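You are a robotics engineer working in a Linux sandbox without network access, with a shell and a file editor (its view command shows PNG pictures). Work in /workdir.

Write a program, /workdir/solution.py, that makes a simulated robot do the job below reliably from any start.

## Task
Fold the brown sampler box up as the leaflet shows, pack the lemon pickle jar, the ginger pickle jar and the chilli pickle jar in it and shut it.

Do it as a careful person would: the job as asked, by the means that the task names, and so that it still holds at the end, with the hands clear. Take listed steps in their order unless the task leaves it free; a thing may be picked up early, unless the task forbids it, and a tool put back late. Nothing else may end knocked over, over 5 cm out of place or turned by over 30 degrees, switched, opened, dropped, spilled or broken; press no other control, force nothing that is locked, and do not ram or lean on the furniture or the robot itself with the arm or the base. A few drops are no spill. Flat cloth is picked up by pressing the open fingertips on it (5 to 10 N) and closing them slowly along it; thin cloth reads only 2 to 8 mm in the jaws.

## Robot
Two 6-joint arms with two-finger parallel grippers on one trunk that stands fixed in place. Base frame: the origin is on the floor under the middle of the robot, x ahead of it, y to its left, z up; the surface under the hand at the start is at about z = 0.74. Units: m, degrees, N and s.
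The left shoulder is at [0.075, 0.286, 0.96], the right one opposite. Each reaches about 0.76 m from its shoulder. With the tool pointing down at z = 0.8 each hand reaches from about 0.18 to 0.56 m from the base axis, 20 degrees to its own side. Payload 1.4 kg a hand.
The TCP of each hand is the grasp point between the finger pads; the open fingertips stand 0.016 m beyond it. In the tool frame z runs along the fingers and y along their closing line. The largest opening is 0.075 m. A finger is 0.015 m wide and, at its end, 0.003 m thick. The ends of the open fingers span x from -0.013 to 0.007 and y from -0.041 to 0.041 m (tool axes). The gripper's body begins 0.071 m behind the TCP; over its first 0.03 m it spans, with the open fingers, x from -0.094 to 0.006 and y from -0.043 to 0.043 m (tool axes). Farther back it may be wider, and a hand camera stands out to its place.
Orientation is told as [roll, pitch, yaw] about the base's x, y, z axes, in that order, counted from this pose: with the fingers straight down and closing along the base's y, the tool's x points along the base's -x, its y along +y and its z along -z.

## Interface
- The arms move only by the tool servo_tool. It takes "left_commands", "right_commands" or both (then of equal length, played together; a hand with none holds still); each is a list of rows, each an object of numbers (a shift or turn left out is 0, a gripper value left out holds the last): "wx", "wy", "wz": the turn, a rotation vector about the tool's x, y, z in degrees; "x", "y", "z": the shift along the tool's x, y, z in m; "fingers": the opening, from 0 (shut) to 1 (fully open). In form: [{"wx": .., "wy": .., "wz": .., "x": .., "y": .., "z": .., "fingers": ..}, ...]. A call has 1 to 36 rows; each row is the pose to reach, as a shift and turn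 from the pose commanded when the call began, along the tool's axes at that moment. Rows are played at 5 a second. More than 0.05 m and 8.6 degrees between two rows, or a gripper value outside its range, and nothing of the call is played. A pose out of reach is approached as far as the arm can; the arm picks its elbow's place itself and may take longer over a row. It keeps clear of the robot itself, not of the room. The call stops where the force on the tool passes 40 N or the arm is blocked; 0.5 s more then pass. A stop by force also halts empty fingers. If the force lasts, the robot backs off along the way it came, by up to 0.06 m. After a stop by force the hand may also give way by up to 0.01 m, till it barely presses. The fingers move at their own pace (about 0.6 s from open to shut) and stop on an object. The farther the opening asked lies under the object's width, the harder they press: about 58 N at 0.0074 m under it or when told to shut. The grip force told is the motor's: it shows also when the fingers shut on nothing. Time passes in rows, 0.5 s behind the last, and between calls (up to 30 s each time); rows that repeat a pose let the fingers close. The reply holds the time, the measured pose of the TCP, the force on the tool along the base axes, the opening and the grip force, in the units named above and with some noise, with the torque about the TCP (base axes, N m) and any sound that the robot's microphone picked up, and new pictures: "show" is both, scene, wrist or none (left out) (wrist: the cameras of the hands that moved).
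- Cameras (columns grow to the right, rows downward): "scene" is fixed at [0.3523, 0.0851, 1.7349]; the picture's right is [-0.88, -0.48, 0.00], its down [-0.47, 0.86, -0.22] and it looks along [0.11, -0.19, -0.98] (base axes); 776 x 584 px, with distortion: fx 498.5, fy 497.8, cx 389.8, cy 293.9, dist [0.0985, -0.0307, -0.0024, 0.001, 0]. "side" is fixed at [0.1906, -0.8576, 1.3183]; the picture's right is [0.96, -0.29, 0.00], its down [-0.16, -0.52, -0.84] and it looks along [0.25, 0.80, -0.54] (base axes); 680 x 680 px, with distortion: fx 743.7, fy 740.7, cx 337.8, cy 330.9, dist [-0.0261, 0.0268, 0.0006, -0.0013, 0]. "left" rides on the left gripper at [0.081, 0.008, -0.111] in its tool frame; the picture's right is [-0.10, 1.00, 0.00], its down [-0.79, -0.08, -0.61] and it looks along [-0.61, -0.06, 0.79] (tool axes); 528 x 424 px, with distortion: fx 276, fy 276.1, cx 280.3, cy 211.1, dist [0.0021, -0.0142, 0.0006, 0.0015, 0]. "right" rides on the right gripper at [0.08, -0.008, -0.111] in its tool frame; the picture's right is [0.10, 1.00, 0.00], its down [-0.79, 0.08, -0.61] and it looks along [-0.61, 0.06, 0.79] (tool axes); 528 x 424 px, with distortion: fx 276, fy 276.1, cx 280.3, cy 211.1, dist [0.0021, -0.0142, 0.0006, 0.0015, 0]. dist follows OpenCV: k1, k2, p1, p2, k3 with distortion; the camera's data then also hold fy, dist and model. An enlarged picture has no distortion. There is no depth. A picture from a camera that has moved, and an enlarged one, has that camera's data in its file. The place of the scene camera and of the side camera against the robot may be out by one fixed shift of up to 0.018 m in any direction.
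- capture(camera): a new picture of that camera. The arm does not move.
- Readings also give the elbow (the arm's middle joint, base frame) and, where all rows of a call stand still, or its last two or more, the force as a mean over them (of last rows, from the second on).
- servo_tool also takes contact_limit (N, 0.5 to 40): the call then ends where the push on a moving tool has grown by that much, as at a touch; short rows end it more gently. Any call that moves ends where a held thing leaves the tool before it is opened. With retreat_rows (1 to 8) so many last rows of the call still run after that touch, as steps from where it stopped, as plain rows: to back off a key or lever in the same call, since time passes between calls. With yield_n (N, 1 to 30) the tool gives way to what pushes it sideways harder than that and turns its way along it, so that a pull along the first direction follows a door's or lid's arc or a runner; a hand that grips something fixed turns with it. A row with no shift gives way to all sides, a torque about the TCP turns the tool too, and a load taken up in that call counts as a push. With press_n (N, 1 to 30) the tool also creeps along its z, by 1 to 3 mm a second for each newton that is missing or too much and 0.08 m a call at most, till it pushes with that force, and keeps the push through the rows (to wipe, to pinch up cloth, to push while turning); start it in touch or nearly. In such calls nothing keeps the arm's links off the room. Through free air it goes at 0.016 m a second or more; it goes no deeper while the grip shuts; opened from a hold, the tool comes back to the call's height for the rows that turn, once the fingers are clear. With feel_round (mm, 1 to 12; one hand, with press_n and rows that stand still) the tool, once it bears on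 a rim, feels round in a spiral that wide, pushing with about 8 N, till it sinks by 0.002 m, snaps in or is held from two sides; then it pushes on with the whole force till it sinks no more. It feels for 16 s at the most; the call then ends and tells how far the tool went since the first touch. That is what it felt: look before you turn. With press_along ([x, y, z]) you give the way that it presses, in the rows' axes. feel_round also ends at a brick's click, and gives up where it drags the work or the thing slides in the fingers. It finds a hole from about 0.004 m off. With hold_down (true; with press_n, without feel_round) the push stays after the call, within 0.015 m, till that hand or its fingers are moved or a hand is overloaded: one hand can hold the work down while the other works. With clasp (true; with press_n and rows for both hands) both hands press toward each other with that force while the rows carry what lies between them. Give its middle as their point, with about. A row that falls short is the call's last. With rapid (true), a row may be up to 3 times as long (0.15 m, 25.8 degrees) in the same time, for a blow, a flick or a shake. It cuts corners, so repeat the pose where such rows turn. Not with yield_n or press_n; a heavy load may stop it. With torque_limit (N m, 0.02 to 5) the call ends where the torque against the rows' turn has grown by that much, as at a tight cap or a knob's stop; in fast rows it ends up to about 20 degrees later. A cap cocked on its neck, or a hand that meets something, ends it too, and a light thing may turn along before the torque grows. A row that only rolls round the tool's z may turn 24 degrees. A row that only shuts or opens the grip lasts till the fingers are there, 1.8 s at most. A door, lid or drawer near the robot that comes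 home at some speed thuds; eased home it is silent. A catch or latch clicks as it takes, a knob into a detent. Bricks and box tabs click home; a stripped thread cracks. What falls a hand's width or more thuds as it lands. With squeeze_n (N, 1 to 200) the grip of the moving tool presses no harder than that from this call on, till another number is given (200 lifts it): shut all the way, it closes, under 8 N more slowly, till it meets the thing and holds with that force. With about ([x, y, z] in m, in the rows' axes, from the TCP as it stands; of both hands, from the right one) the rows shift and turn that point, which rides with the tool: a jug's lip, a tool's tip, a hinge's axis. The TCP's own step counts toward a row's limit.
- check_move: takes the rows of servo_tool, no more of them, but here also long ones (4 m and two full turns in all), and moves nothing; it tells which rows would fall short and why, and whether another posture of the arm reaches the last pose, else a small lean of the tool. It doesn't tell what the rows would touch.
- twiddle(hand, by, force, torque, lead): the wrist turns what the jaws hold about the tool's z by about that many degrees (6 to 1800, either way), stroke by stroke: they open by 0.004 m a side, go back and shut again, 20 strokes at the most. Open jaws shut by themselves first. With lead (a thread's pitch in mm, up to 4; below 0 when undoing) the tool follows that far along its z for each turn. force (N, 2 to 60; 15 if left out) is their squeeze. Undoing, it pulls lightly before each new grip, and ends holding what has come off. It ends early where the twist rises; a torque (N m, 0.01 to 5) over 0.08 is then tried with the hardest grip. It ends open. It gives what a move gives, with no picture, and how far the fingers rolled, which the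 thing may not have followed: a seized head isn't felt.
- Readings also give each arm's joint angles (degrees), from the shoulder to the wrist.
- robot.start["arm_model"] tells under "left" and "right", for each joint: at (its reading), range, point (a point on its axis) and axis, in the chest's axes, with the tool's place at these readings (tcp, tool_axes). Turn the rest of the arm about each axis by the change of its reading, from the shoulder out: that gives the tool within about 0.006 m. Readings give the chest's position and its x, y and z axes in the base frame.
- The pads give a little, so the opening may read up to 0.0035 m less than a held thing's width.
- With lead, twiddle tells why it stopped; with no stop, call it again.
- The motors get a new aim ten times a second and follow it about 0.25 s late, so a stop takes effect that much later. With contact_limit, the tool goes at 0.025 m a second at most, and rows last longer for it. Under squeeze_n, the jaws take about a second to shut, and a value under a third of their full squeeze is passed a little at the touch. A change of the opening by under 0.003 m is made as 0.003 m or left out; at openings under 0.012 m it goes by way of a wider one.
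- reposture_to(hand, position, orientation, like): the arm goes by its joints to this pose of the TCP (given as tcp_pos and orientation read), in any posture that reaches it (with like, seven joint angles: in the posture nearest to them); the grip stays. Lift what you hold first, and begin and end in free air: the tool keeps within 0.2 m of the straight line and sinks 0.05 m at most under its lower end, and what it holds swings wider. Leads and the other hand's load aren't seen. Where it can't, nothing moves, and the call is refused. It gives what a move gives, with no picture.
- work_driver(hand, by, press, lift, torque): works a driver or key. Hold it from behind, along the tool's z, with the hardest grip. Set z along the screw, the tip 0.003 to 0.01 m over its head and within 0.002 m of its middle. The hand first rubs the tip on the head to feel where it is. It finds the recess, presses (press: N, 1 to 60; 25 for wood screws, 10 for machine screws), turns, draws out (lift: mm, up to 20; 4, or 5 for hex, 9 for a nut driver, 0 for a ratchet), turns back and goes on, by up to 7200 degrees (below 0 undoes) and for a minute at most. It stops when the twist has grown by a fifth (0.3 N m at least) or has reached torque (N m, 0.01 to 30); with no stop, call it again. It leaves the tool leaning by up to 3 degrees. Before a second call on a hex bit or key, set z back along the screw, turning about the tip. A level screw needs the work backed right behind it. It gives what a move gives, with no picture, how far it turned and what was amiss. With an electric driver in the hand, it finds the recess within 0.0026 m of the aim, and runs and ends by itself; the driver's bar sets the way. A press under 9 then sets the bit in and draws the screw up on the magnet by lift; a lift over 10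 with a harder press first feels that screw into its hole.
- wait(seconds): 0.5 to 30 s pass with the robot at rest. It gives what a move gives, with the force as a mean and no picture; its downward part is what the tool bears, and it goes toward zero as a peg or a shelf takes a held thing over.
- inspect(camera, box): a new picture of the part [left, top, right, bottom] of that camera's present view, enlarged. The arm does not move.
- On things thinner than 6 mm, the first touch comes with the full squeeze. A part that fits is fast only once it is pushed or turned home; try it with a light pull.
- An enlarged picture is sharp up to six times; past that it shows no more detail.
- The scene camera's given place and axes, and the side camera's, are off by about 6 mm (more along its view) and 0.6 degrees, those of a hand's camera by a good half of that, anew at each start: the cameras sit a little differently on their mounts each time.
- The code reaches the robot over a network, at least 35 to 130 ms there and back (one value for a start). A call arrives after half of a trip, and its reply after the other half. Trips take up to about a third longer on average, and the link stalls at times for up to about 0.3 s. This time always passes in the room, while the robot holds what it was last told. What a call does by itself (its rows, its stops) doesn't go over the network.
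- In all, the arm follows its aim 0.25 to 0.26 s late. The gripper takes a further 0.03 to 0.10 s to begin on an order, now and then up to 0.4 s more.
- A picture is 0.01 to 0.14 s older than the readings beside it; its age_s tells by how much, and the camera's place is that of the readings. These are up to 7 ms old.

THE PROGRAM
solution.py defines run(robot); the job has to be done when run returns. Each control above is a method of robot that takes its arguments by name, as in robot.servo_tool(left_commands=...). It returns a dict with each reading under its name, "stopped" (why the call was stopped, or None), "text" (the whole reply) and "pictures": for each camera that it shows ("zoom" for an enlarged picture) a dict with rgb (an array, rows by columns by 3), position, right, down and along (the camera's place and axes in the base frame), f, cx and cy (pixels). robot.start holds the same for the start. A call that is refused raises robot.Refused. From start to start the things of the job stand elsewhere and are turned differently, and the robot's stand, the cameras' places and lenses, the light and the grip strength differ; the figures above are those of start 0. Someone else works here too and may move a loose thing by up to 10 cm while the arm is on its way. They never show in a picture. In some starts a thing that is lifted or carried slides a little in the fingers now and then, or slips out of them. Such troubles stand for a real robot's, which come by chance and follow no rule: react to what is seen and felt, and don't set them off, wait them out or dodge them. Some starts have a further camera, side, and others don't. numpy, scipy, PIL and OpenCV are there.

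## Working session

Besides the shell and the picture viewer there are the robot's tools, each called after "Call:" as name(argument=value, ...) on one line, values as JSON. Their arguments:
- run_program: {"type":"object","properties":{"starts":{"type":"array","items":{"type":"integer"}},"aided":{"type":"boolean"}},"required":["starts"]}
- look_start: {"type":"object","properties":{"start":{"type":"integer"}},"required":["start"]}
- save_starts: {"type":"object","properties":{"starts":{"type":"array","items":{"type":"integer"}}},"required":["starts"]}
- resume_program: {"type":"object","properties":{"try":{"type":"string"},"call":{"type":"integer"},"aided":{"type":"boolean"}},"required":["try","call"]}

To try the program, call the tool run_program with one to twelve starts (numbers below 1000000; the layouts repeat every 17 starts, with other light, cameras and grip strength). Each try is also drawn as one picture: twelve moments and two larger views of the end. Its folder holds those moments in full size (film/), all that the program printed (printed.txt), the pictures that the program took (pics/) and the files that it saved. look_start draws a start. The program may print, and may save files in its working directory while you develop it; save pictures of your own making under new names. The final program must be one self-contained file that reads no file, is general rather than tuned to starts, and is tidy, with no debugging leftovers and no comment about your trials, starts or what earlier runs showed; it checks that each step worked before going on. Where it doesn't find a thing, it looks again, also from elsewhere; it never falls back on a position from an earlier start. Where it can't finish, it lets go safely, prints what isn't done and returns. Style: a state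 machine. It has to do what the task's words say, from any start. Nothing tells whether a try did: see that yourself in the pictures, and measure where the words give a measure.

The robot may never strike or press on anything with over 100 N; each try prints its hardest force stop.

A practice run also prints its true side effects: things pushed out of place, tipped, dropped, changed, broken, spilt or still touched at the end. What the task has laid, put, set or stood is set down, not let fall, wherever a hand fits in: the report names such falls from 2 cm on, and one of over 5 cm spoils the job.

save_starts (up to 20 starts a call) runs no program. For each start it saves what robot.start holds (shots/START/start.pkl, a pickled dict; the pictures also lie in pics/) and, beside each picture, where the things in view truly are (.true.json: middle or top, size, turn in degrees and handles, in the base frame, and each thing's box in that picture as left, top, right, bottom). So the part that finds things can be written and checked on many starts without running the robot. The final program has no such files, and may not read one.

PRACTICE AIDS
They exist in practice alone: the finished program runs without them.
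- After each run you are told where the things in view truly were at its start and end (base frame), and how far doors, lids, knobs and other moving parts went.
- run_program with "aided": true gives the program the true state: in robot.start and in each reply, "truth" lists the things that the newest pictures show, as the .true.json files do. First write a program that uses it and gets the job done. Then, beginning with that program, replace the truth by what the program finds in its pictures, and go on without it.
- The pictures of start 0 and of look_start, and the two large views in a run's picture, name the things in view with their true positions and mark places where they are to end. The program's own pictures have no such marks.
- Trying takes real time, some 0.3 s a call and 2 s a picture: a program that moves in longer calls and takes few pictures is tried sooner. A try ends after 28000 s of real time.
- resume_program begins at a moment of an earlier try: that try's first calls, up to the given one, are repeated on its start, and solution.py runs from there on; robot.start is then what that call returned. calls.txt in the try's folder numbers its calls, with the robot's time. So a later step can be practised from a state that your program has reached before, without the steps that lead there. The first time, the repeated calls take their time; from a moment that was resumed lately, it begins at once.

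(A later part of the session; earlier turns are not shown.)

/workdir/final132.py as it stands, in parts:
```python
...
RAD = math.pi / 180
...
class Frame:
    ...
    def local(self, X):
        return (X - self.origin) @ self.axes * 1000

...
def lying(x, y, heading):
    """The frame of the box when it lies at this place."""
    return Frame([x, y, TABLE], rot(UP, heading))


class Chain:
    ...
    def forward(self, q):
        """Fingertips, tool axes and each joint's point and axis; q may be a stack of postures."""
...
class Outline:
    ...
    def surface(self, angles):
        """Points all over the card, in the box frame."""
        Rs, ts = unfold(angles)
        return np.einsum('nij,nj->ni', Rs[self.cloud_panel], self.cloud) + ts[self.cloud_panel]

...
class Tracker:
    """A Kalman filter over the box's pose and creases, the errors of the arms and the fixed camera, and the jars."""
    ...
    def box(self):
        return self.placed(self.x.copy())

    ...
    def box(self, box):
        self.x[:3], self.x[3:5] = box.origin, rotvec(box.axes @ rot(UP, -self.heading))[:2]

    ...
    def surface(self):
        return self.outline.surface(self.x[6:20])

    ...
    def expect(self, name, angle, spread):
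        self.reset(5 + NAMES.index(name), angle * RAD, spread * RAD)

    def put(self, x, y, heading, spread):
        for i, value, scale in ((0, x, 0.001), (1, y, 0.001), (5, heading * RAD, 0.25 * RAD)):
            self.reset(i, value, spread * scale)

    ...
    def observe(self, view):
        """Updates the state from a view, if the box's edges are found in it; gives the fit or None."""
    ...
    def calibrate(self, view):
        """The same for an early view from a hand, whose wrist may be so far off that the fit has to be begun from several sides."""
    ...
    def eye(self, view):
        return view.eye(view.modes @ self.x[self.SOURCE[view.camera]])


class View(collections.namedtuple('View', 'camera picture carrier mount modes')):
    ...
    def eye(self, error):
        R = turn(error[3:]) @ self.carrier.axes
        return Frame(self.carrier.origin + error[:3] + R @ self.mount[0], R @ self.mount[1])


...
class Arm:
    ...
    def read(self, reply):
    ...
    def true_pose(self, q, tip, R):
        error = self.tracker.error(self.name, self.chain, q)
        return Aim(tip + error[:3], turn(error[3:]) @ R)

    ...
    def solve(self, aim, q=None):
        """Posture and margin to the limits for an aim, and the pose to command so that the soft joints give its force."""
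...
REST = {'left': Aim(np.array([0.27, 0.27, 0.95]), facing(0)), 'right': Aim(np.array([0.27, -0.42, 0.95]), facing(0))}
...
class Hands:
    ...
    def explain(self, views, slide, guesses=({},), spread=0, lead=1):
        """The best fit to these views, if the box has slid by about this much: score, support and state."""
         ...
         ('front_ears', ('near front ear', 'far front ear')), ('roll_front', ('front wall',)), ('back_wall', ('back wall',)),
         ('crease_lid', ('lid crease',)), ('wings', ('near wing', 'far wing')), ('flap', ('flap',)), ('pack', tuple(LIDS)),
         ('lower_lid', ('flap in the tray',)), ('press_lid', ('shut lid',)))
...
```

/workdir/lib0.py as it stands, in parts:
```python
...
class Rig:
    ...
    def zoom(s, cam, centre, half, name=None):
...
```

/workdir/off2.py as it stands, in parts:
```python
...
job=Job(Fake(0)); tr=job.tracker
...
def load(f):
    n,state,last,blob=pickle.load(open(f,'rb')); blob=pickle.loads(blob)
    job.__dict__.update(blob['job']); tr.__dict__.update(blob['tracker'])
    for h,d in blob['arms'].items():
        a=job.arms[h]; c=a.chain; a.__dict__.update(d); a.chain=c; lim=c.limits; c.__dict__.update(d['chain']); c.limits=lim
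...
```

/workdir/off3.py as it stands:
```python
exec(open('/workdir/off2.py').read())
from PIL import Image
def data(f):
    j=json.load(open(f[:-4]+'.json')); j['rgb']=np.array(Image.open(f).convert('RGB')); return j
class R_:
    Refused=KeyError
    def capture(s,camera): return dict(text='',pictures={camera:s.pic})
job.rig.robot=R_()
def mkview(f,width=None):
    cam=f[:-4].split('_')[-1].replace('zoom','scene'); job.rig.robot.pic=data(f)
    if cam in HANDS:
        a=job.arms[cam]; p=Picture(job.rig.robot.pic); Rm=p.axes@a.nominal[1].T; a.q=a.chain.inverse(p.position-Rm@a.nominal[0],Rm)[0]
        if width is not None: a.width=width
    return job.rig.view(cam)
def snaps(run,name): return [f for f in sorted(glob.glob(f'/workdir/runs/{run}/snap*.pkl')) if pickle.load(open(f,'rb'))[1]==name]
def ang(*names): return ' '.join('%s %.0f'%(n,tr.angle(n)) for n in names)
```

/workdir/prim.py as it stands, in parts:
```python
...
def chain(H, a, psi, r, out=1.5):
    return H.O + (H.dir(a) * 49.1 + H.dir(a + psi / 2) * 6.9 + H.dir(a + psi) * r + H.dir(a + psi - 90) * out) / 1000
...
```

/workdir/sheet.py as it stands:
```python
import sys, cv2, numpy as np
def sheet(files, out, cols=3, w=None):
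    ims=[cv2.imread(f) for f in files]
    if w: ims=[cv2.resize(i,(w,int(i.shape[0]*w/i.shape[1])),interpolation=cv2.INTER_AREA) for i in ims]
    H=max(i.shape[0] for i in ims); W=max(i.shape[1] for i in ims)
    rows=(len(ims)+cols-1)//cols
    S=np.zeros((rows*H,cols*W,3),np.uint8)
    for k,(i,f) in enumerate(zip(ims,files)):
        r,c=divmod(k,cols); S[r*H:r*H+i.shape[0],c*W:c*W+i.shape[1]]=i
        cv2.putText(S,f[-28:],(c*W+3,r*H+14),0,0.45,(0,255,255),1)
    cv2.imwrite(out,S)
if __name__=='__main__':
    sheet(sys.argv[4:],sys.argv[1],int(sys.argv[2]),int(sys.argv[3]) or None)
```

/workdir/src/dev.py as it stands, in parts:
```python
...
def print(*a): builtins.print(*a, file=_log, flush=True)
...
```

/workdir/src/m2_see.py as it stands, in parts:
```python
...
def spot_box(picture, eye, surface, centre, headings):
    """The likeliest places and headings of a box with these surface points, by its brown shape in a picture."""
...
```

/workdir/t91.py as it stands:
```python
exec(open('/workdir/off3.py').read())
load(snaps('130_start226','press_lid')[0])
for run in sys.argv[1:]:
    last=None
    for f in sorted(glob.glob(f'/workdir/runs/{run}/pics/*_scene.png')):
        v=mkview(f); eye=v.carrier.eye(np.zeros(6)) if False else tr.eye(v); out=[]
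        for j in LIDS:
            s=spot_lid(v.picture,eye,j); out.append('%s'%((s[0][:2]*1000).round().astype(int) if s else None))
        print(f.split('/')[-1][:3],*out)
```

View /workdir/v/a.png

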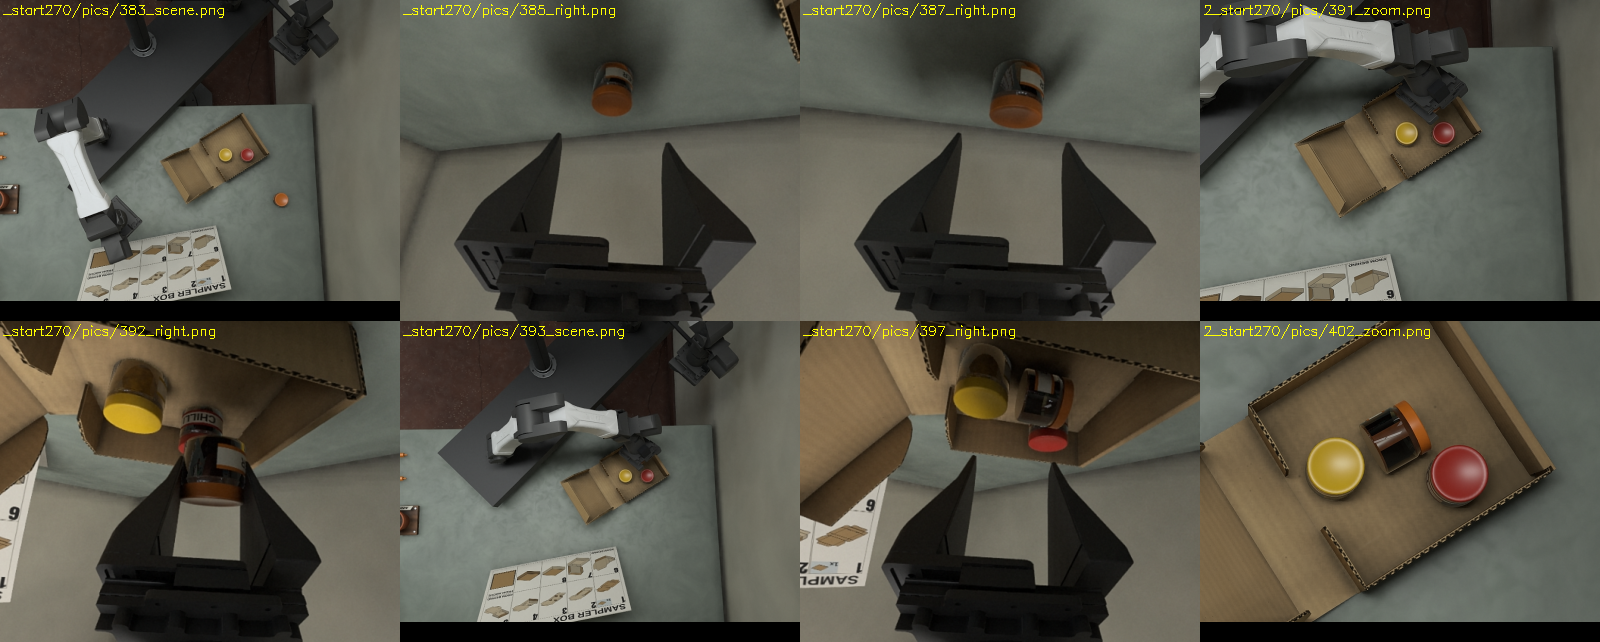

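```bash
cd /workdir && python3 t91.py 132_start270 | tail -9; sed -n 12,200p src/m3_rig.py | sed -n '18,22p;70,140p'; sed -n 368,398p src/m3_rig.py; awk '/^def fit_outline/,/^def finger_outline/' src/m2_see.py
```

```text
367 [587  70] [600 -22] [417  12]
383 [365 -40] [600 -22] [417  12]
393 [365 -42] None [418  12]
400 [346 -49] None [419  13]
401 [346 -49] None [419  13]
412 [346 -49] None [419  13]
423 [346 -49] None [420  13]
434 [346 -49] None [419  13]
445 [346 -49] None [419  13]
    JAR = {jar: 86 + 2 * i for i, jar in enumerate(LIDS)}

    def __init__(self):
        self.x = np.zeros(92)
        self.x[:3] = 0.4, -0.1, TABLE
        self.reset(5 + NAMES.index(name), angle * RAD, spread * RAD)

    def put(self, x, y, heading, spread):
        for i, value, scale in ((0, x, 0.001), (1, y, 0.001), (5, heading * RAD, 0.25 * RAD)):
            self.reset(i, value, spread * scale)

    def loosen(self, spread, **creases):
        """Allows for the box having slid by about this many millimetres, and for creases having moved, unless they are locked."""
        self.P[[0, 1, 5], [0, 1, 5]] += (spread * np.array([0.001, 0.001, 0.25 * RAD])) ** 2
        for name in creases.keys() - self.locked:
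            self.P[5 + NAMES.index(name), 5 + NAMES.index(name)] += (creases[name] * RAD) ** 2

    def lock(self, name, angle):
        self.expect(name, angle, 0.3)
        self.locked.add(name)

    def kept(self, hand, q):
        """The share of the arm's local error at the last look that still holds in this posture."""
        return math.exp(-np.sum((q - self.posture[hand]) ** 2))

    def error(self, hand, chain, q):
        return error_modes(chain, q) @ (self.x[self.SOURCE[hand]] * np.r_[np.ones(24), np.full(6, self.kept(hand, q))])

    def arrive(self, hand, q):
        local, kept = np.arange(self.SOURCE[hand].stop - 6, self.SOURCE[hand].stop), 0.9 * self.kept(hand, q)
        self.x[local] *= kept
        self.P[local] *= kept
        self.P[:, local] *= kept
        self.P[local, local] += 1 - kept ** 2
        self.posture[hand] = q

    def observe(self, view):
        """Updates the state from a view, if the box's edges are found in it; gives the fit or None."""
        self.loosen(0, **{name: 1 for name in NAMES[1:] if abs(self.angle(name)) > 6})
        M = np.zeros((26, len(self.x)))
        M[:20, :20], M[20:, self.SOURCE[view.camera]] = np.eye(20), view.modes

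        def place(y):
            box, eye = self.placed(y), view.eye(y[20:])
            return y[6:20], eye.axes.T @ box.axes, eye.local(box.origin) / 1000

        y, S = M @ self.x, M @ self.P @ M.T
        fit = fit_outline(view.picture, y, S, box_outline(self.outline, place), card_edges)
        if fit is None or fit['weight'].sum() < 3:
            return None
        fit['score'] = (fit['support'] - 0.4) @ fit['weight']
        fit['weight'] *= np.where(fit['tags'][:, 1], 0.25, 1)
        fit['quality'] = np.average(fit['support'], weights=fit['weight'])
        if fit['quality'] < 0.5:
            return None
        gain = np.linalg.solve(S + np.eye(26) * 1e-13, M @ self.P).T
        self.x = self.x + gain @ (fit['x'] - y)
        self.P = self.P + gain @ (fit['P'] - S) @ gain.T
        self.P = (self.P + self.P.T) / 2
        return fit

    def calibrate(self, view):
        """The same for an early view from a hand, whose wrist may be so far off that the fit has to be begun from several sides."""
        before, best = self.state, (0, self.state)
        wrist = self.SOURCE[view.camera].start + self.WRIST
        for step in [0] + [far * self.P[i] / math.sqrt(self.P[i, i]) for i in wrist for far in (-2.5, 2.5)]:
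            self.x += step
            fit = self.observe(view)
            if fit and fit['score'] > 1.1 * best[0]:
                best = fit['score'], self.state
            self.state = before
            if fit and fit['quality'] > 0.7 and fit['surprise'] < 20:
                break
        self.state = best[1]

    def jar(self, jar):
    def view(self, camera, centre=None, half=0.3):
        """A new view, with the robot masked out; the fixed camera's may be enlarged round a point."""
        if centre is None or camera in HANDS:
            reply = self.call('capture', camera=camera)
        else:
            X = np.array([self.scene[key] for key in ('right', 'down', 'along')]) @ (centre - self.scene['position'])
            uv, reach = X[:2] / X[2] * self.scene['f'] + [self.scene['cx'], self.scene['cy']], half * self.scene['f'] / X[2]
            window = np.r_[np.maximum(uv - reach, 0), np.minimum(uv + reach, self.scene_size)].astype(int).tolist()
            reply = self.call('inspect', camera=camera, box=window)
        picture = Picture(reply['pictures'].get('zoom') or reply['pictures'][camera])
        if camera in HANDS:
            arm = self.arms[camera]
            if arm.width > 74 and arm.mount[2] < 0.9:
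                arm.mount = max(arm.mount, fit_mount(picture, *arm.nominal), key=lambda mount: mount[2])
            self.tracker.arrive(camera, arm.q)
            R = picture.axes @ arm.nominal[1].T
            view = View(camera, picture, Frame(picture.position - R @ arm.nominal[0], R), arm.mount, error_modes(arm.chain, arm.q))
            for piece in hand_pieces(arm.width):
                picture.hide((piece - arm.mount[0]) @ arm.mount[1], 1)
        else:
            view = View(camera, picture, Frame(picture.position, picture.axes), (np.zeros(3), np.eye(3)),
                        np.diag([0.008] * 3 + [0.6 * RAD] * 3))
        eye = self.tracker.eye(view)
        picture.hide(eye.local(np.array(list(itertools.product(*CHEST.T)))) / 1000, 3)
        for name, arm in self.arms.items():
            if name != camera:
                centres, radii = arm.balls(arm.q[None], arm.width)
                upper_arm = np.linspace(*arm.chain.forward(arm.q)[2][1:3], 7)
                picture.hide_balls(eye.local(np.vstack([centres[0], upper_arm])) / 1000, np.r_[radii, np.full(7, 0.045)] + 0.012)
        return view

def fit_outline(picture, x0, P, outline, score, guess=None):
    """Updates the state (x0, P) so that a model's outline lies on the picture's edges.

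    outline(x) gives a function from the state to points in the camera's axes, the ways along and
    across the edge at each point, their weights and their tags; score rates offsets across the edges."""
    values, vectors = np.linalg.eigh(P)
    L = vectors[:, values > 1e-13] * np.sqrt(values[values > 1e-13])
    z = np.zeros(L.shape[1]) if guess is None else np.linalg.lstsq(L, guess - x0, rcond=None)[0]
    for limit, scatter in ((48, 1.0), (20, 0.3), (7, 0.0)):
        x = x0 + L @ z
        points, along, across, weight, tags = outline(x)
        X = points(x)
        uv = picture.pixels(X)
        keep = (X[:, 2] > 0.03) & (uv > 0).all(1) & (uv < picture.rgb.shape[1::-1]).all(1)
        if keep.sum() < 12:
            return None
        uv, tags = uv[keep], tags[keep]
        along, across = (picture.pixels(X + d / 1000)[keep] - uv for d in (along, across))
        normal = unit(along)[:, ::-1] * [1, -1]
        normal *= np.sign((normal * across).sum(1) + 1e-9)[:, None]
        moved = np.array([picture.pixels(points(x + d)[keep]) - uv for d in np.eye(len(x)) * 1e-5])
        A = (moved * normal).sum(2).T / 1e-5 @ L
        reach = int(np.clip(3 * np.percentile(np.linalg.norm(A, axis=1), 95) + 4, 7, limit))
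        edges, seen = score(picture, uv, normal, tags, reach)
        weight = weight[keep] * np.minimum(1, np.linalg.norm(along, axis=1) * 0.8)
        z, H, support = align(edges, A, z, scatter, weight)
    return dict(x=x0 + L @ z, P=L @ np.linalg.inv(H) @ L.T, surprise=z @ z,
                tags=tags[seen], support=support[seen], weight=weight[seen], uv=uv[seen])


def hand_pieces(opening):
    """Corners of the two fingers and the body, in the tool's axes, from the point between the fingertips."""
    finger = np.array([(7, 0, 1), (-14, 0, 1), (7, 4, 1), (7, 25, -58), (7, 27, -78), (7, 0, -88), (-84, 0, -78), (-84, 14, -88)])
    finger = finger + [0, opening / 2, 0]
    body = np.array(list(itertools.product((-94, 14), (-60, 60), (-80, -200))))
    return finger / 1000, finger * [1, -1, 1] / 1000, body / 1000


def finger_outline():
```

```bash
cd /workdir && cat > t92.py <<'E'
exec(open('/workdir/off3.py').read())
load(snaps('125_start236','pack')[0])
d='/workdir/runs/132_start270/pics/'
fresh=Tracker()
for s in Tracker.SOURCE.values():
    tr.x[s]=0; tr.P[s]=0; tr.P[:,s]=0; tr.P[s,s]=fresh.P[s,s]
tr.put(.395,-.029,76,3)
for n,a in (('back',13),('lid',40),('flap',68),('near wing',94),('far wing',94)): tr.expect(n,a,2)
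def rest(h):
    a=job.arms[h]; a.q=a.solve(REST[h])[0]
def show(f,w=None):
    v=mkview(d+f,w); fit=tr.observe(v); print(f,fit and (round(fit['score'],1),round(fit['quality'],2),round(fit['weight'].sum()),round(fit['surprise'])),(tr.x[:2]*1000).round(),round(tr.heading,1),ang('back','lid','flap')); return v
rest('left');rest('right')
for f in ('366_zoom.png','382_zoom.png'): show(f)
show('385_right.png',75); show('387_right.png',75)
v2=mkview(d+'392_right.png',43); v1=mkview(d+'391_zoom.png')
s0=tr.state
print(job.explain([v1],0)[:2],job.explain([v2],0)[:2],job.explain([v1,v2],0)[:2])
v3=mkview(d+'393_scene.png')
for place in spot_box(v3.picture, tr.eye(v3), tr.surface(), tr.box.origin, tr.heading+np.arange(-40,41,5)):
    tr.put(*place,10); r=job.explain([v3],0); print(np.round(place,3),r[:2], r[2] and (r[2][0][:2]*1000).round()); tr.state=s0
im=v1.picture.rgb[:,:,::-1].copy(); print([k for k in v1.picture.__dict__])
E
python3 t92.py; grep -n "def hide" -A10 src/m2_see.py | head -40
```

```text
366_zoom.png (np.float64(17.6), np.float64(0.82), 34, 9) [394. -29.] 75.3 back 12 lid 41 flap 68
382_zoom.png (np.float64(17.5), np.float64(0.83), 33, 1) [394. -29.] 75.3 back 12 lid 41 flap 68
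385_right.png (np.float64(1.2), np.float64(0.68), 4, 4) [394. -28.] 75.4 back 12 lid 41 flap 68
387_right.png None [394. -28.] 75.4 back 12 lid 41 flap 68
(np.float64(13.297547147682282), np.float64(0.8289423366549252)) (np.float64(8.340734797792745), np.float64(0.6689641680537406)) (np.float64(21.354444571811698), np.float64(0.6659436967053468))
[ 0. -0. 75.] (np.float64(13.894152646823379), np.float64(0.9203890664993915)) [394. -27.]
[ 0. -0. 70.] (np.float64(13.869365435574526), np.float64(0.9195469029233748)) [395. -27.]
[ 0. -0. 65.] (np.float64(13.781560108349202), np.float64(0.9158352696488219)) [396. -28.]
[ 0. -0. 80.] (np.float64(13.947469613892576), np.float64(0.9252574083449463)) [394. -27.]
['f', 'centre', 'rgb', 'position', 'axes', 'warmth', 'redness', 'light', 'hidden']
32:    def hide(self, corners, margin):
33-        """Leaves out the part of the picture that a convex body covers; its corners are in the camera's axes."""
34-        a, b = corners[corners[:, 2] > 0.02][:, None], corners[corners[:, 2] <= 0.02][None]
35-        if len(a):
36-            cut = a + (b - a) * (a[..., 2:] - 0.02) / (a[..., 2:] - b[..., 2:])
37-            uv = self.pixels(np.vstack([a[:, 0], cut.reshape(-1, 3)]))
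38-            hull = cv2.convexHull(np.round(np.clip(uv, -9000, 9000)).astype(np.int32))
39-            cv2.fillConvexPoly(self.hidden, hull, 1)
40-            cv2.polylines(self.hidden, [hull], True, 1, 2 * margin + 1)
41-
42:    def hide_balls(self, centres, radii):
43-        for X, r in zip(centres, radii):
44-            if X[2] > r:
45-                size = r * self.f * np.linalg.norm(X) / X[2] ** 2
46-                cv2.circle(self.hidden, tuple(np.round(self.pixels(X)).astype(int).tolist()), int(size) + 1, 1, -1)
47-
48-    def lid_colour(self, jar):
49-        """How like the colour of this jar's lid each pixel is. Gloss pales a lid, but leaves its hue."""
50-        redness, yellowness, true_hue, chroma, palest = LIDS[jar]
51-        r, g, b = cv2.GaussianBlur(self.rgb.astype(np.float32), (0, 0), 0.7).transpose(2, 0, 1)
52-        hue = (g - b) / np.maximum(r - b, 1)
```

```bash
cd /workdir && cat >> t92.py <<'E'
B=lying(.395,-.029,76)
for f in ('392_right.png','397_right.png'):
    v=mkview(d+f,54); a=job.arms['right']; tip,R=a.chain.forward(a.q)[:2]; print(f,B.local(tip).round(),(B.axes.T@R[:,2]).round(2),(B.axes.T@R[:,1]).round(2), (a.q/RAD).round())
for f in ('375_zoom.png','391_zoom.png','399_zoom.png','382_zoom.png'):
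    j=json.load(open(d+f[:-4]+'.json')); c=np.array(j['position']); al=np.array(j['along']); 
    from PIL import Image
    W,H=Image.open(d+f).size; ray=al+np.array(j['right'])*(W/2-j['cx'])/j['f']+np.array(j['down'])*(H/2-j['cy'])/j['f']
    print(f,W,H,j['f'],B.local(c+ray*(0.77-c[2])/ray[2]).round())
E
python3 t92.py | tail -6; sed -n 150,182p src/m3_rig.py
```

```text
392_right.png [33. 18. 81.] [ 0. -1. -1.] [1. 0. 0.] [ 50.  29. 107.  19. 118.  49.]
397_right.png [-15.  25.  97.] [ 0. -1. -1.] [1. 0. 0.] [ 49.  19. 117.  20. 120.  52.]
375_zoom.png 776 584 1309.1 [-59.   2.  30.]
391_zoom.png 776 584 1309.1 [-59.   2.  30.]
399_zoom.png 776 584 1309.1 [-106.    3.   30.]
382_zoom.png 776 584 1309.1 [-60.   2.  30.]

    def jar(self, jar):
        return np.r_[self.x[self.JAR[jar]:][:2], TABLE]

    def put_jar(self, jar, place, spread):
        for k in (0, 1):
            self.reset(self.JAR[jar] + k, place[k], spread / 1000)

    def sight(self, view, jar):
        """Updates the state from where a view shows a jar's lid; tells whether it does."""
        found = spot_lid(view.picture, self.eye(view), jar)
        if found is None:
            return False
        seen, i = self.eye(view).local(found[0]), self.JAR[jar]

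        def miss(x):
            X = view.eye(view.modes @ x[self.SOURCE[view.camera]]).local((x[i], x[i + 1], LID_HEIGHT))
            return X[:2] * seen[2] / X[2] - seen[:2]

        for moved in (np.linalg.norm(found[0][:2] - self.x[i:i + 2]) > 0.15, True):
            if moved and found[1] > CLEAR_LID and self.P[i, i] < 0.5:
                return False
            if moved:
                self.put_jar(jar, found[0], 100)
            error = miss(self.x)
            H = np.array([miss(self.x + d) - error for d in np.eye(len(self.x)) * 1e-5]).T / 1e-5
            S = H @ self.P @ H.T + np.eye(2) * found[1] ** 2
            if error @ np.linalg.solve(S, error) < 14:
                break
        gain = np.linalg.solve(S, H @ self.P).T
        self.x, self.P = self.x - gain @ error, self.P - gain @ S @ gain.T
        return True
```

```bash
cd /workdir && sed -n '/    def on_flap(self/,/    # ---- jars and lid/p' src/m5_job.py; for d in runs/125_start2{23,26,27,29,32,36}; do sed -n '/== flap/,/== lower_lid/p' $d/log.txt | grep -o " \(bac\|lid\|fla\)=[-0-9+]*\|==.\{5\}" | tr -d '\n'; echo; done
```

```text
    def on_flap(self, lid, v, lean, opening, out=0):
        """The jaws astride the flap of a lid in this frame, leaning at an angle to the table."""
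        slope = math.degrees(math.atan2(-lid.axes[2, 0], lid.axes[2, 2]))
        return withdrawn(lid.crease((-298.4, v, 0), (-1, 0, 0), ALONG).astride(lean - slope, opening, 18, 25), out)

    def crease_lid(self):
        """The left hand offers the flap to the right one, which bends the lid over while it keeps the back wall down."""
        def offered(opening, out=0):
            return self.on_flap(self.tracker.panel('lid'), -20, self.slope() + self.tracker.angle('flap') + 25 + out / 4, opening, out)

        self.take_front_wall()
        self.carry('left', LID_PLACE)
        self.prepare_tipping()
        tipped, flat = self.tipped, self.tracker.box
        self.go('left', [tipped(angle, 88)[1] for angle in steps(0, -25, 5)])
        try:
            self.tracker.box = tipped(-25, 88)[0]
            self.tracker.loosen(3, back=8, lid=4)
            self.approach('right', lambda: offered(70, 45), 'scene')
            self.go('right', [offered(70), offered(40), offered(12)])
            self.pinch('right', offered(0), 1, 4.5, 'the flap')
        finally:
            self.tracker.box = flat
        start = -25, self.tracker.angle('back'), self.tracker.angle('lid')
        course = [*np.linspace(start, (0, 15, 70), 7), *np.linspace((0, 15, 70), (15, 0, 114), 7), *[(15, 0, 114)] * 6,
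                  *np.linspace((15, 0, 114), (0, 32, 56), 7)]
        ways = {'left': [], 'right': []}
        for angle, back, lid in course:
            tray, aim = tipped(angle, 88 if angle < 0 else -135.4)
            ways['left'].append(aim)
            ways['right'].append(self.on_flap(self.tracker.panel('lid', tray, back=back, lid=lid), -20, back + lid - angle, 0))
        self.rig.move(ways)
        last = ways['right'][-1]._replace(opening=30)
        self.go('right', [last] * 2 + [withdrawn(last, 45)])
        self.level_tray()
        self.tracker.expect('back', 28, 12)
        self.tracker.loosen(3, flap=4)
        require(self.measure('lid', (58, 35, 5), 'scene', 'right', 'left') > 30, 'the lid does not stay bent')
        self.done.add('lid crease')
        return self.wings

    def lid(self, slope=None):
        """The frame of the lid as it stands, or as it would stand if it were pushed to this slope."""
        back, lid = self.tracker.angle('back'), self.tracker.angle('lid')
        change = 0 if slope is None else slope - back - lid
        return self.tracker.panel('lid', back=back + 0.25 * change, lid=lid + 0.75 * change)

    def wings(self):
        self.take_front_wall()
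        self.carry('left', WING_PLACE)
        for s in SIDES:
            wing = SIDES[s] + ' wing'
            if self.tracker.angle(wing) < 50:
                self.bend_wing(s)
            for _ in range(3):
                if wing not in self.done:
                    self.squeeze_wing(s)
            require(wing in self.done, f'the {wing} does not stay in')
        return self.flap

    def bend_wing(self, s):
        wing = SIDES[s] + ' wing'

        def on_wing(angle, opening, slope=70, out=0):
            tip = self.lid(slope).crease((-257, s * 77, 0), (0, s, 0), (-1, 0, 0)).point(way(angle) * 20)
            crease = self.lid(70).crease((-257, s * 77, 0), (0, s, 0), (-1, 0, 0))
            return withdrawn(crease.aim(np.zeros(3), -ALONG, -way(angle), opening)._replace(tip=tip), out)

        self.tracker.loosen(1, back=2, lid=4)
        self.approach('right', lambda: on_wing(self.tracker.angle(wing), 60, self.slope(), 70), 'scene')
        angle, slope = self.tracker.angle(wing), self.slope()
        self.go('right', [on_wing(angle, 60, slope)] + [on_wing(angle, 60 - 45 * k, slope + (70 - slope) * k) for k in (0.3, 0.6, 1)])
        self.pinch('right', on_wing(angle, 0), 1, 4.5, f'the {wing}')
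        self.go('right', [on_wing(a, 0) for a in steps(angle, 138) + [138] * 2 + steps(138, 75)] + [on_wing(75, 16)] * 2 + [on_wing(75, 25, out=70)])
        self.tracker.expect(wing, 72, 8)
        self.tracker.loosen(2, back=5, lid=7)
        self.locate('scene', 'right')
        require(self.tracker.angle(wing) > 50, f'the {wing} does not stay bent')

    def squeeze_wing(self, s):
        """One finger stays behind the lid while the other sweeps the wing over and squeezes it flat against the lid."""
        wing = SIDES[s] + ' wing'

        def astride(v, inner, outer, newtons=0, out=0):
            aim = self.lid(min(self.slope(), 78)).aim((0, 0, 0), (1, 0, 0), (0, -s, 0), inner - outer, (0, -s * newtons, 0))
            return aim._replace(tip=self.lid().point((-253 - out, s * v, (inner + outer) / 2)))

        self.approach('right', lambda: astride(112, 33, -20, out=80))
        self.go('right', [astride(112, 33, -20)])
        self.go('right', [astride(*step) for step in ((90, 33, -20, 1), (78, 33, -16, 3), (66, 30, -12, 3.5), (56, 26, -8, 3.5),
                                                     (50, 19, -5, 3), (45, 13, -3, 2), (40, 11, -3, 2))], pace=0.25)
        self.go('right', [astride(40, 4.5, -1.5)._replace(opening=0)] * 8)
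        flat = 2 < self.arms['right'].width < 9
        self.go('right', [astride(56, 15, -10), astride(80, 30, -15), astride(104, 30, -15), astride(104, 30, -15, out=90)])
        self.tracker.expect(wing, 91 if flat else 80, 4)
        self.tracker.loosen(2, back=3, lid=5)
        self.locate('scene', 'right')
        if flat and self.tracker.angle(wing) > LEAST[wing]:
            self.done.add(wing)

    def flap(self):
        def on_flap(slope, lean, opening, out=0):
            return self.on_flap(self.lid(slope), 25, lean, opening, out)

        def standing(opening, out=0):
            return on_flap(self.slope(), self.slope() + self.tracker.angle('flap') - 8, opening, out)

        self.take_front_wall()
        self.rest('right')
        self.choose_places()
        if 'flap' not in self.done:
            self.carry('left', self.flap_place)
            self.approach('right', lambda: standing(70, 55))
            self.go('right', [standing(70), standing(40), standing(12)])
            lean = 68 + self.tracker.angle('flap')
            self.pinch('right', on_flap(68, lean, 0), 1, 4.5, 'the flap')
            self.go('right', [on_flap(*at, 0) for at in np.linspace((68, lean), (22, 160), 12)])
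            require(self.arms['right'].width > 1, 'the flap slipped out of the jaws')
            self.go('right', [on_flap(*at, 0) for at in np.linspace((22, 160), (54, 123), 6)]
                    + [on_flap(54, 123, 20)] * 2 + [on_flap(54, 123, 30, 60)])
            self.tracker.expect('flap', 66, 2)
            self.tracker.loosen(2, back=5, lid=9)
            self.locate('scene', 'right')
            self.rest('right')
            self.done.add('flap')
        self.carry('left', self.shut_place)
        self.let_go('left')
        return self.pack

    # ---- jars and lid
== flap bac=21+0 lid=41-2 fla=69-3 bac=13+3== pack bac=12+0== pack== pack== pack== lowe
== flap bac=23+2 lid=47-1 lid=38-0 fla=69+2 bac=14+2== pack== pack lid=39-3== pack== pack== pack== lowe
== flap bac=21-2 lid=48+2 lid=43+2 fla=69+4 bac=9+1== pack bac=10-2 bac=10+1 fla=69+1== pack== pack== pack== lowe
== flap bac=23-1 lid=47+1 lid=42+1 fla=68+2 bac=12-1== pack== pack fla=68-1== pack== pack== lowe
== flap bac=22+3 lid=50-2 lid=40+6 fla=69-1 bac=13+0== pack lid=40+0== pack== pack== pack== lowe
== flap bac=22-0 lid=48+1 lid=40-2 fla=69+3 bac=13+2== pack== pack fla=69+5== pack== pack== lowe
```

```bash
cd /workdir && cat > t93.py <<'E'
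exec(open('/workdir/t92.py').read().split("s0=tr.state")[0].replace("print(f,fit","0 and print(f,fit"))
s0=tr.state; v3=mkview(d+'393_scene.png'); q=job.arms['right'].q; rest('right'); v0=mkview(d+'382_zoom.png'); job.arms['right'].q=q
B=tr.box
for cr in (dict(back=13,lid=40),dict(back=13,lid=55),dict(back=28,lid=40),dict(back=25,lid=52),dict(back=35,lid=15),dict(back=13,lid=25),dict(back=13,lid=40,flap=40)):
    tr.state=s0
    for n,a in cr.items(): tr.expect(n,a,1.5)
    s1=tr.state
    out=[np.round(job.explain([v0],0)[:2],2),np.round(job.explain([v1,v2],0)[:2],2),np.round(job.explain([v1,v2],15)[:2],2)]
    found=[]
    for place in spot_box(v3.picture, tr.eye(v3), tr.surface(), tr.box.origin, tr.heading+np.arange(-40,41,5)):
        tr.put(*place,10); found.append(job.explain([v3],0)); tr.state=s1
    r=max(found,key=lambda f:f[0])
    print(cr,*out,np.round(r[:2],2),r[2] and B.local(r[2][0][:3]).round())
E
python3 t93.py; ls runs/132_start270/pics/*.png | tail -72 | head -26 | xargs -n1 basename | tr '\n' ' '; cat >> t92.py <<'E'
E
python3 - <<'E'
exec(open('/workdir/off3.py').read())
import glob
from PIL import Image
B=lying(.395,-.029,76)
for f in sorted(glob.glob('/workdir/runs/132_start270/pics/*zoom.json'))[-26:]:
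    j=json.load(open(f)); c=np.array(j['position']); al=np.array(j['along']); W,H=776,584
    ray=al+np.array(j['right'])*(W/2-j['cx'])/j['f']+np.array(j['down'])*(H/2-j['cy'])/j['f']
    print(f[-13:-10],round(j['f']),B.local(c+ray*(0.77-c[2])/ray[2]).round()[:2],end='; ')
E
```

```text
{'back': 13, 'lid': 40} [18.  1.] [21.  1.] [21.  1.] [14.  1.] [0. 1. 0.]
{'back': 13, 'lid': 55} [10.  1.] [12.  1.] [22.  1.] [7. 1.] [-48.  -0.  -0.]
{'back': 28, 'lid': 40} [0 0] [7. 1.] [19.  1.] [6. 1.] [-46.   1.  -0.]
{'back': 25, 'lid': 52} [5. 0.] [0 0] [0 0] [6. 1.] [-49.  -0.  -0.]
{'back': 35, 'lid': 15} [15.  1.] [15.  1.] [15.  1.] [12.  1.] [ 0.  1. -0.]
{'back': 13, 'lid': 25} [8. 1.] [9. 1.] [7. 1.] [13.  1.] [3. 1. 0.]
{'back': 13, 'lid': 40, 'flap': 40} [17.  1.] [21.  1.] [20.  1.] [14.  1.] [0. 1. 0.]
304_right.png 306_right.png 311_zoom.png 312_right.png 315_zoom.png 316_right.png 320_zoom.png 321_right.png 323_right.png 328_zoom.png 329_right.png 332_zoom.png 333_left.png 335_right.png 341_zoom.png 342_right.png 345_zoom.png 346_left.png 349_zoom.png 350_scene.png 353_left.png 355_left.png 359_zoom.png 360_left.png 364_left.png 366_zoom.png 341 1309 [-59.  -5.]; 345 1309 [-60.   2.]; 349 1309 [-60.   2.]; 359 1309 [-59.   2.]; 366 1309 [-60.   2.]; 375 1309 [-59.   2.]; 382 1309 [-60.   2.]; 391 1309 [-59.   2.]; 399 1309 [-106.    3.]; 402 3352 [-3.  9.]; 403 1309 [-59.   2.]; 406 1309 [-60.   2.]; 410 1309 [-60.   2.]; 413 3352 [-2.  4.]; 414 1309 [-60.   2.]; 417 1309 [-59.   2.]; 421 1309 [-60.   2.]; 424 3352 [-2.  4.]; 425 1309 [-60.   2.]; 428 1309 [-60.   2.]; 432 1309 [-60.   2.]; 435 3352 [-3.  9.]; 436 1309 [-60.   2.]; 439 1309 [-60.   2.]; 443 1309 [-60.   2.]; 446 3352 [-2.  8.]; 
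```

```bash
cd /workdir; cat > t94.py <<'E'
exec(open('/workdir/off3.py').read())
load(snaps('130_start226','press_lid')[0]); base=tr.state; fresh=Tracker()
for run,place in (('132_start271',(.401,-.025,72)),('129_start248',(.407,.013,72)),('129_start254',(.396,-.015,73)),('132_start269',(.401,-.011,76)),('132_start268',(.401,-.014,77))):
    tr.state=base
    for s in Tracker.SOURCE.values():
        tr.x[s]=0; tr.P[s]=0; tr.P[:,s]=0; tr.P[s,s]=fresh.P[s,s]
    tr.put(*place,.3)
    for n,a in (('back',87),('lid',93),('flap',87)): tr.expect(n,a,1)
    fs=sorted(glob.glob(f'/workdir/runs/{run}/pics/*_right.png')); a=job.arms['right']
    a.mount=(*a.nominal,0)
    for f in fs[:3]: mkview(f,75)
    v=mkview(fs[-1],0); tr.calibrate(v); fit=tr.observe(v)
    tip,R=a.chain.forward(a.q)[:2]; p=a.true_pose(a.q,tip,R)
    print(run,fs[-1][-14:],fit and round(fit['quality'],2),'read',tr.box.local(tip).round(),'true',tr.box.local(p.tip).round(),(tr.box.axes.T@p.R[:,2]*100).round(),(a.q/RAD).round())
E
python3 t94.py; python3 sheet.py v/a.png 3 500 $(for r in 132_start271 129_start248 132_start269; do ls runs/$r/pics/*_right.png | tail -1; done)
```

```text
132_start271 /406_right.png 0.61 read [ 94.  17. 137.] true [ 56.   1. 109.] [ 28. -16. -94.] [ 49.  37.  79.  35.  93. -23.]
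129_start248 /384_right.png 0.67 read [ 61.  -0. 112.] true [ 52.   1. 110.] [ 29. -14. -95.] [ 47.  50.  58.  52.  90. -27.]
129_start254 /426_right.png 0.77 read [ 99.  14. 135.] true [ 61.  -2. 107.] [ 26. -14. -96.] [ 51.  39.  75.  37.  94. -20.]
132_start269 /382_right.png 0.74 read [ 62.   1. 111.] true [ 66.   4. 105.] [ 28. -18. -94.] [ 47.  45.  69.  48.  90. -28.]
132_start268 /389_right.png 0.76 read [ 65.   5. 111.] true [ 64.   1. 104.] [ 29. -11. -95.] [ 46.  42.  74.  44.  87. -32.]
```

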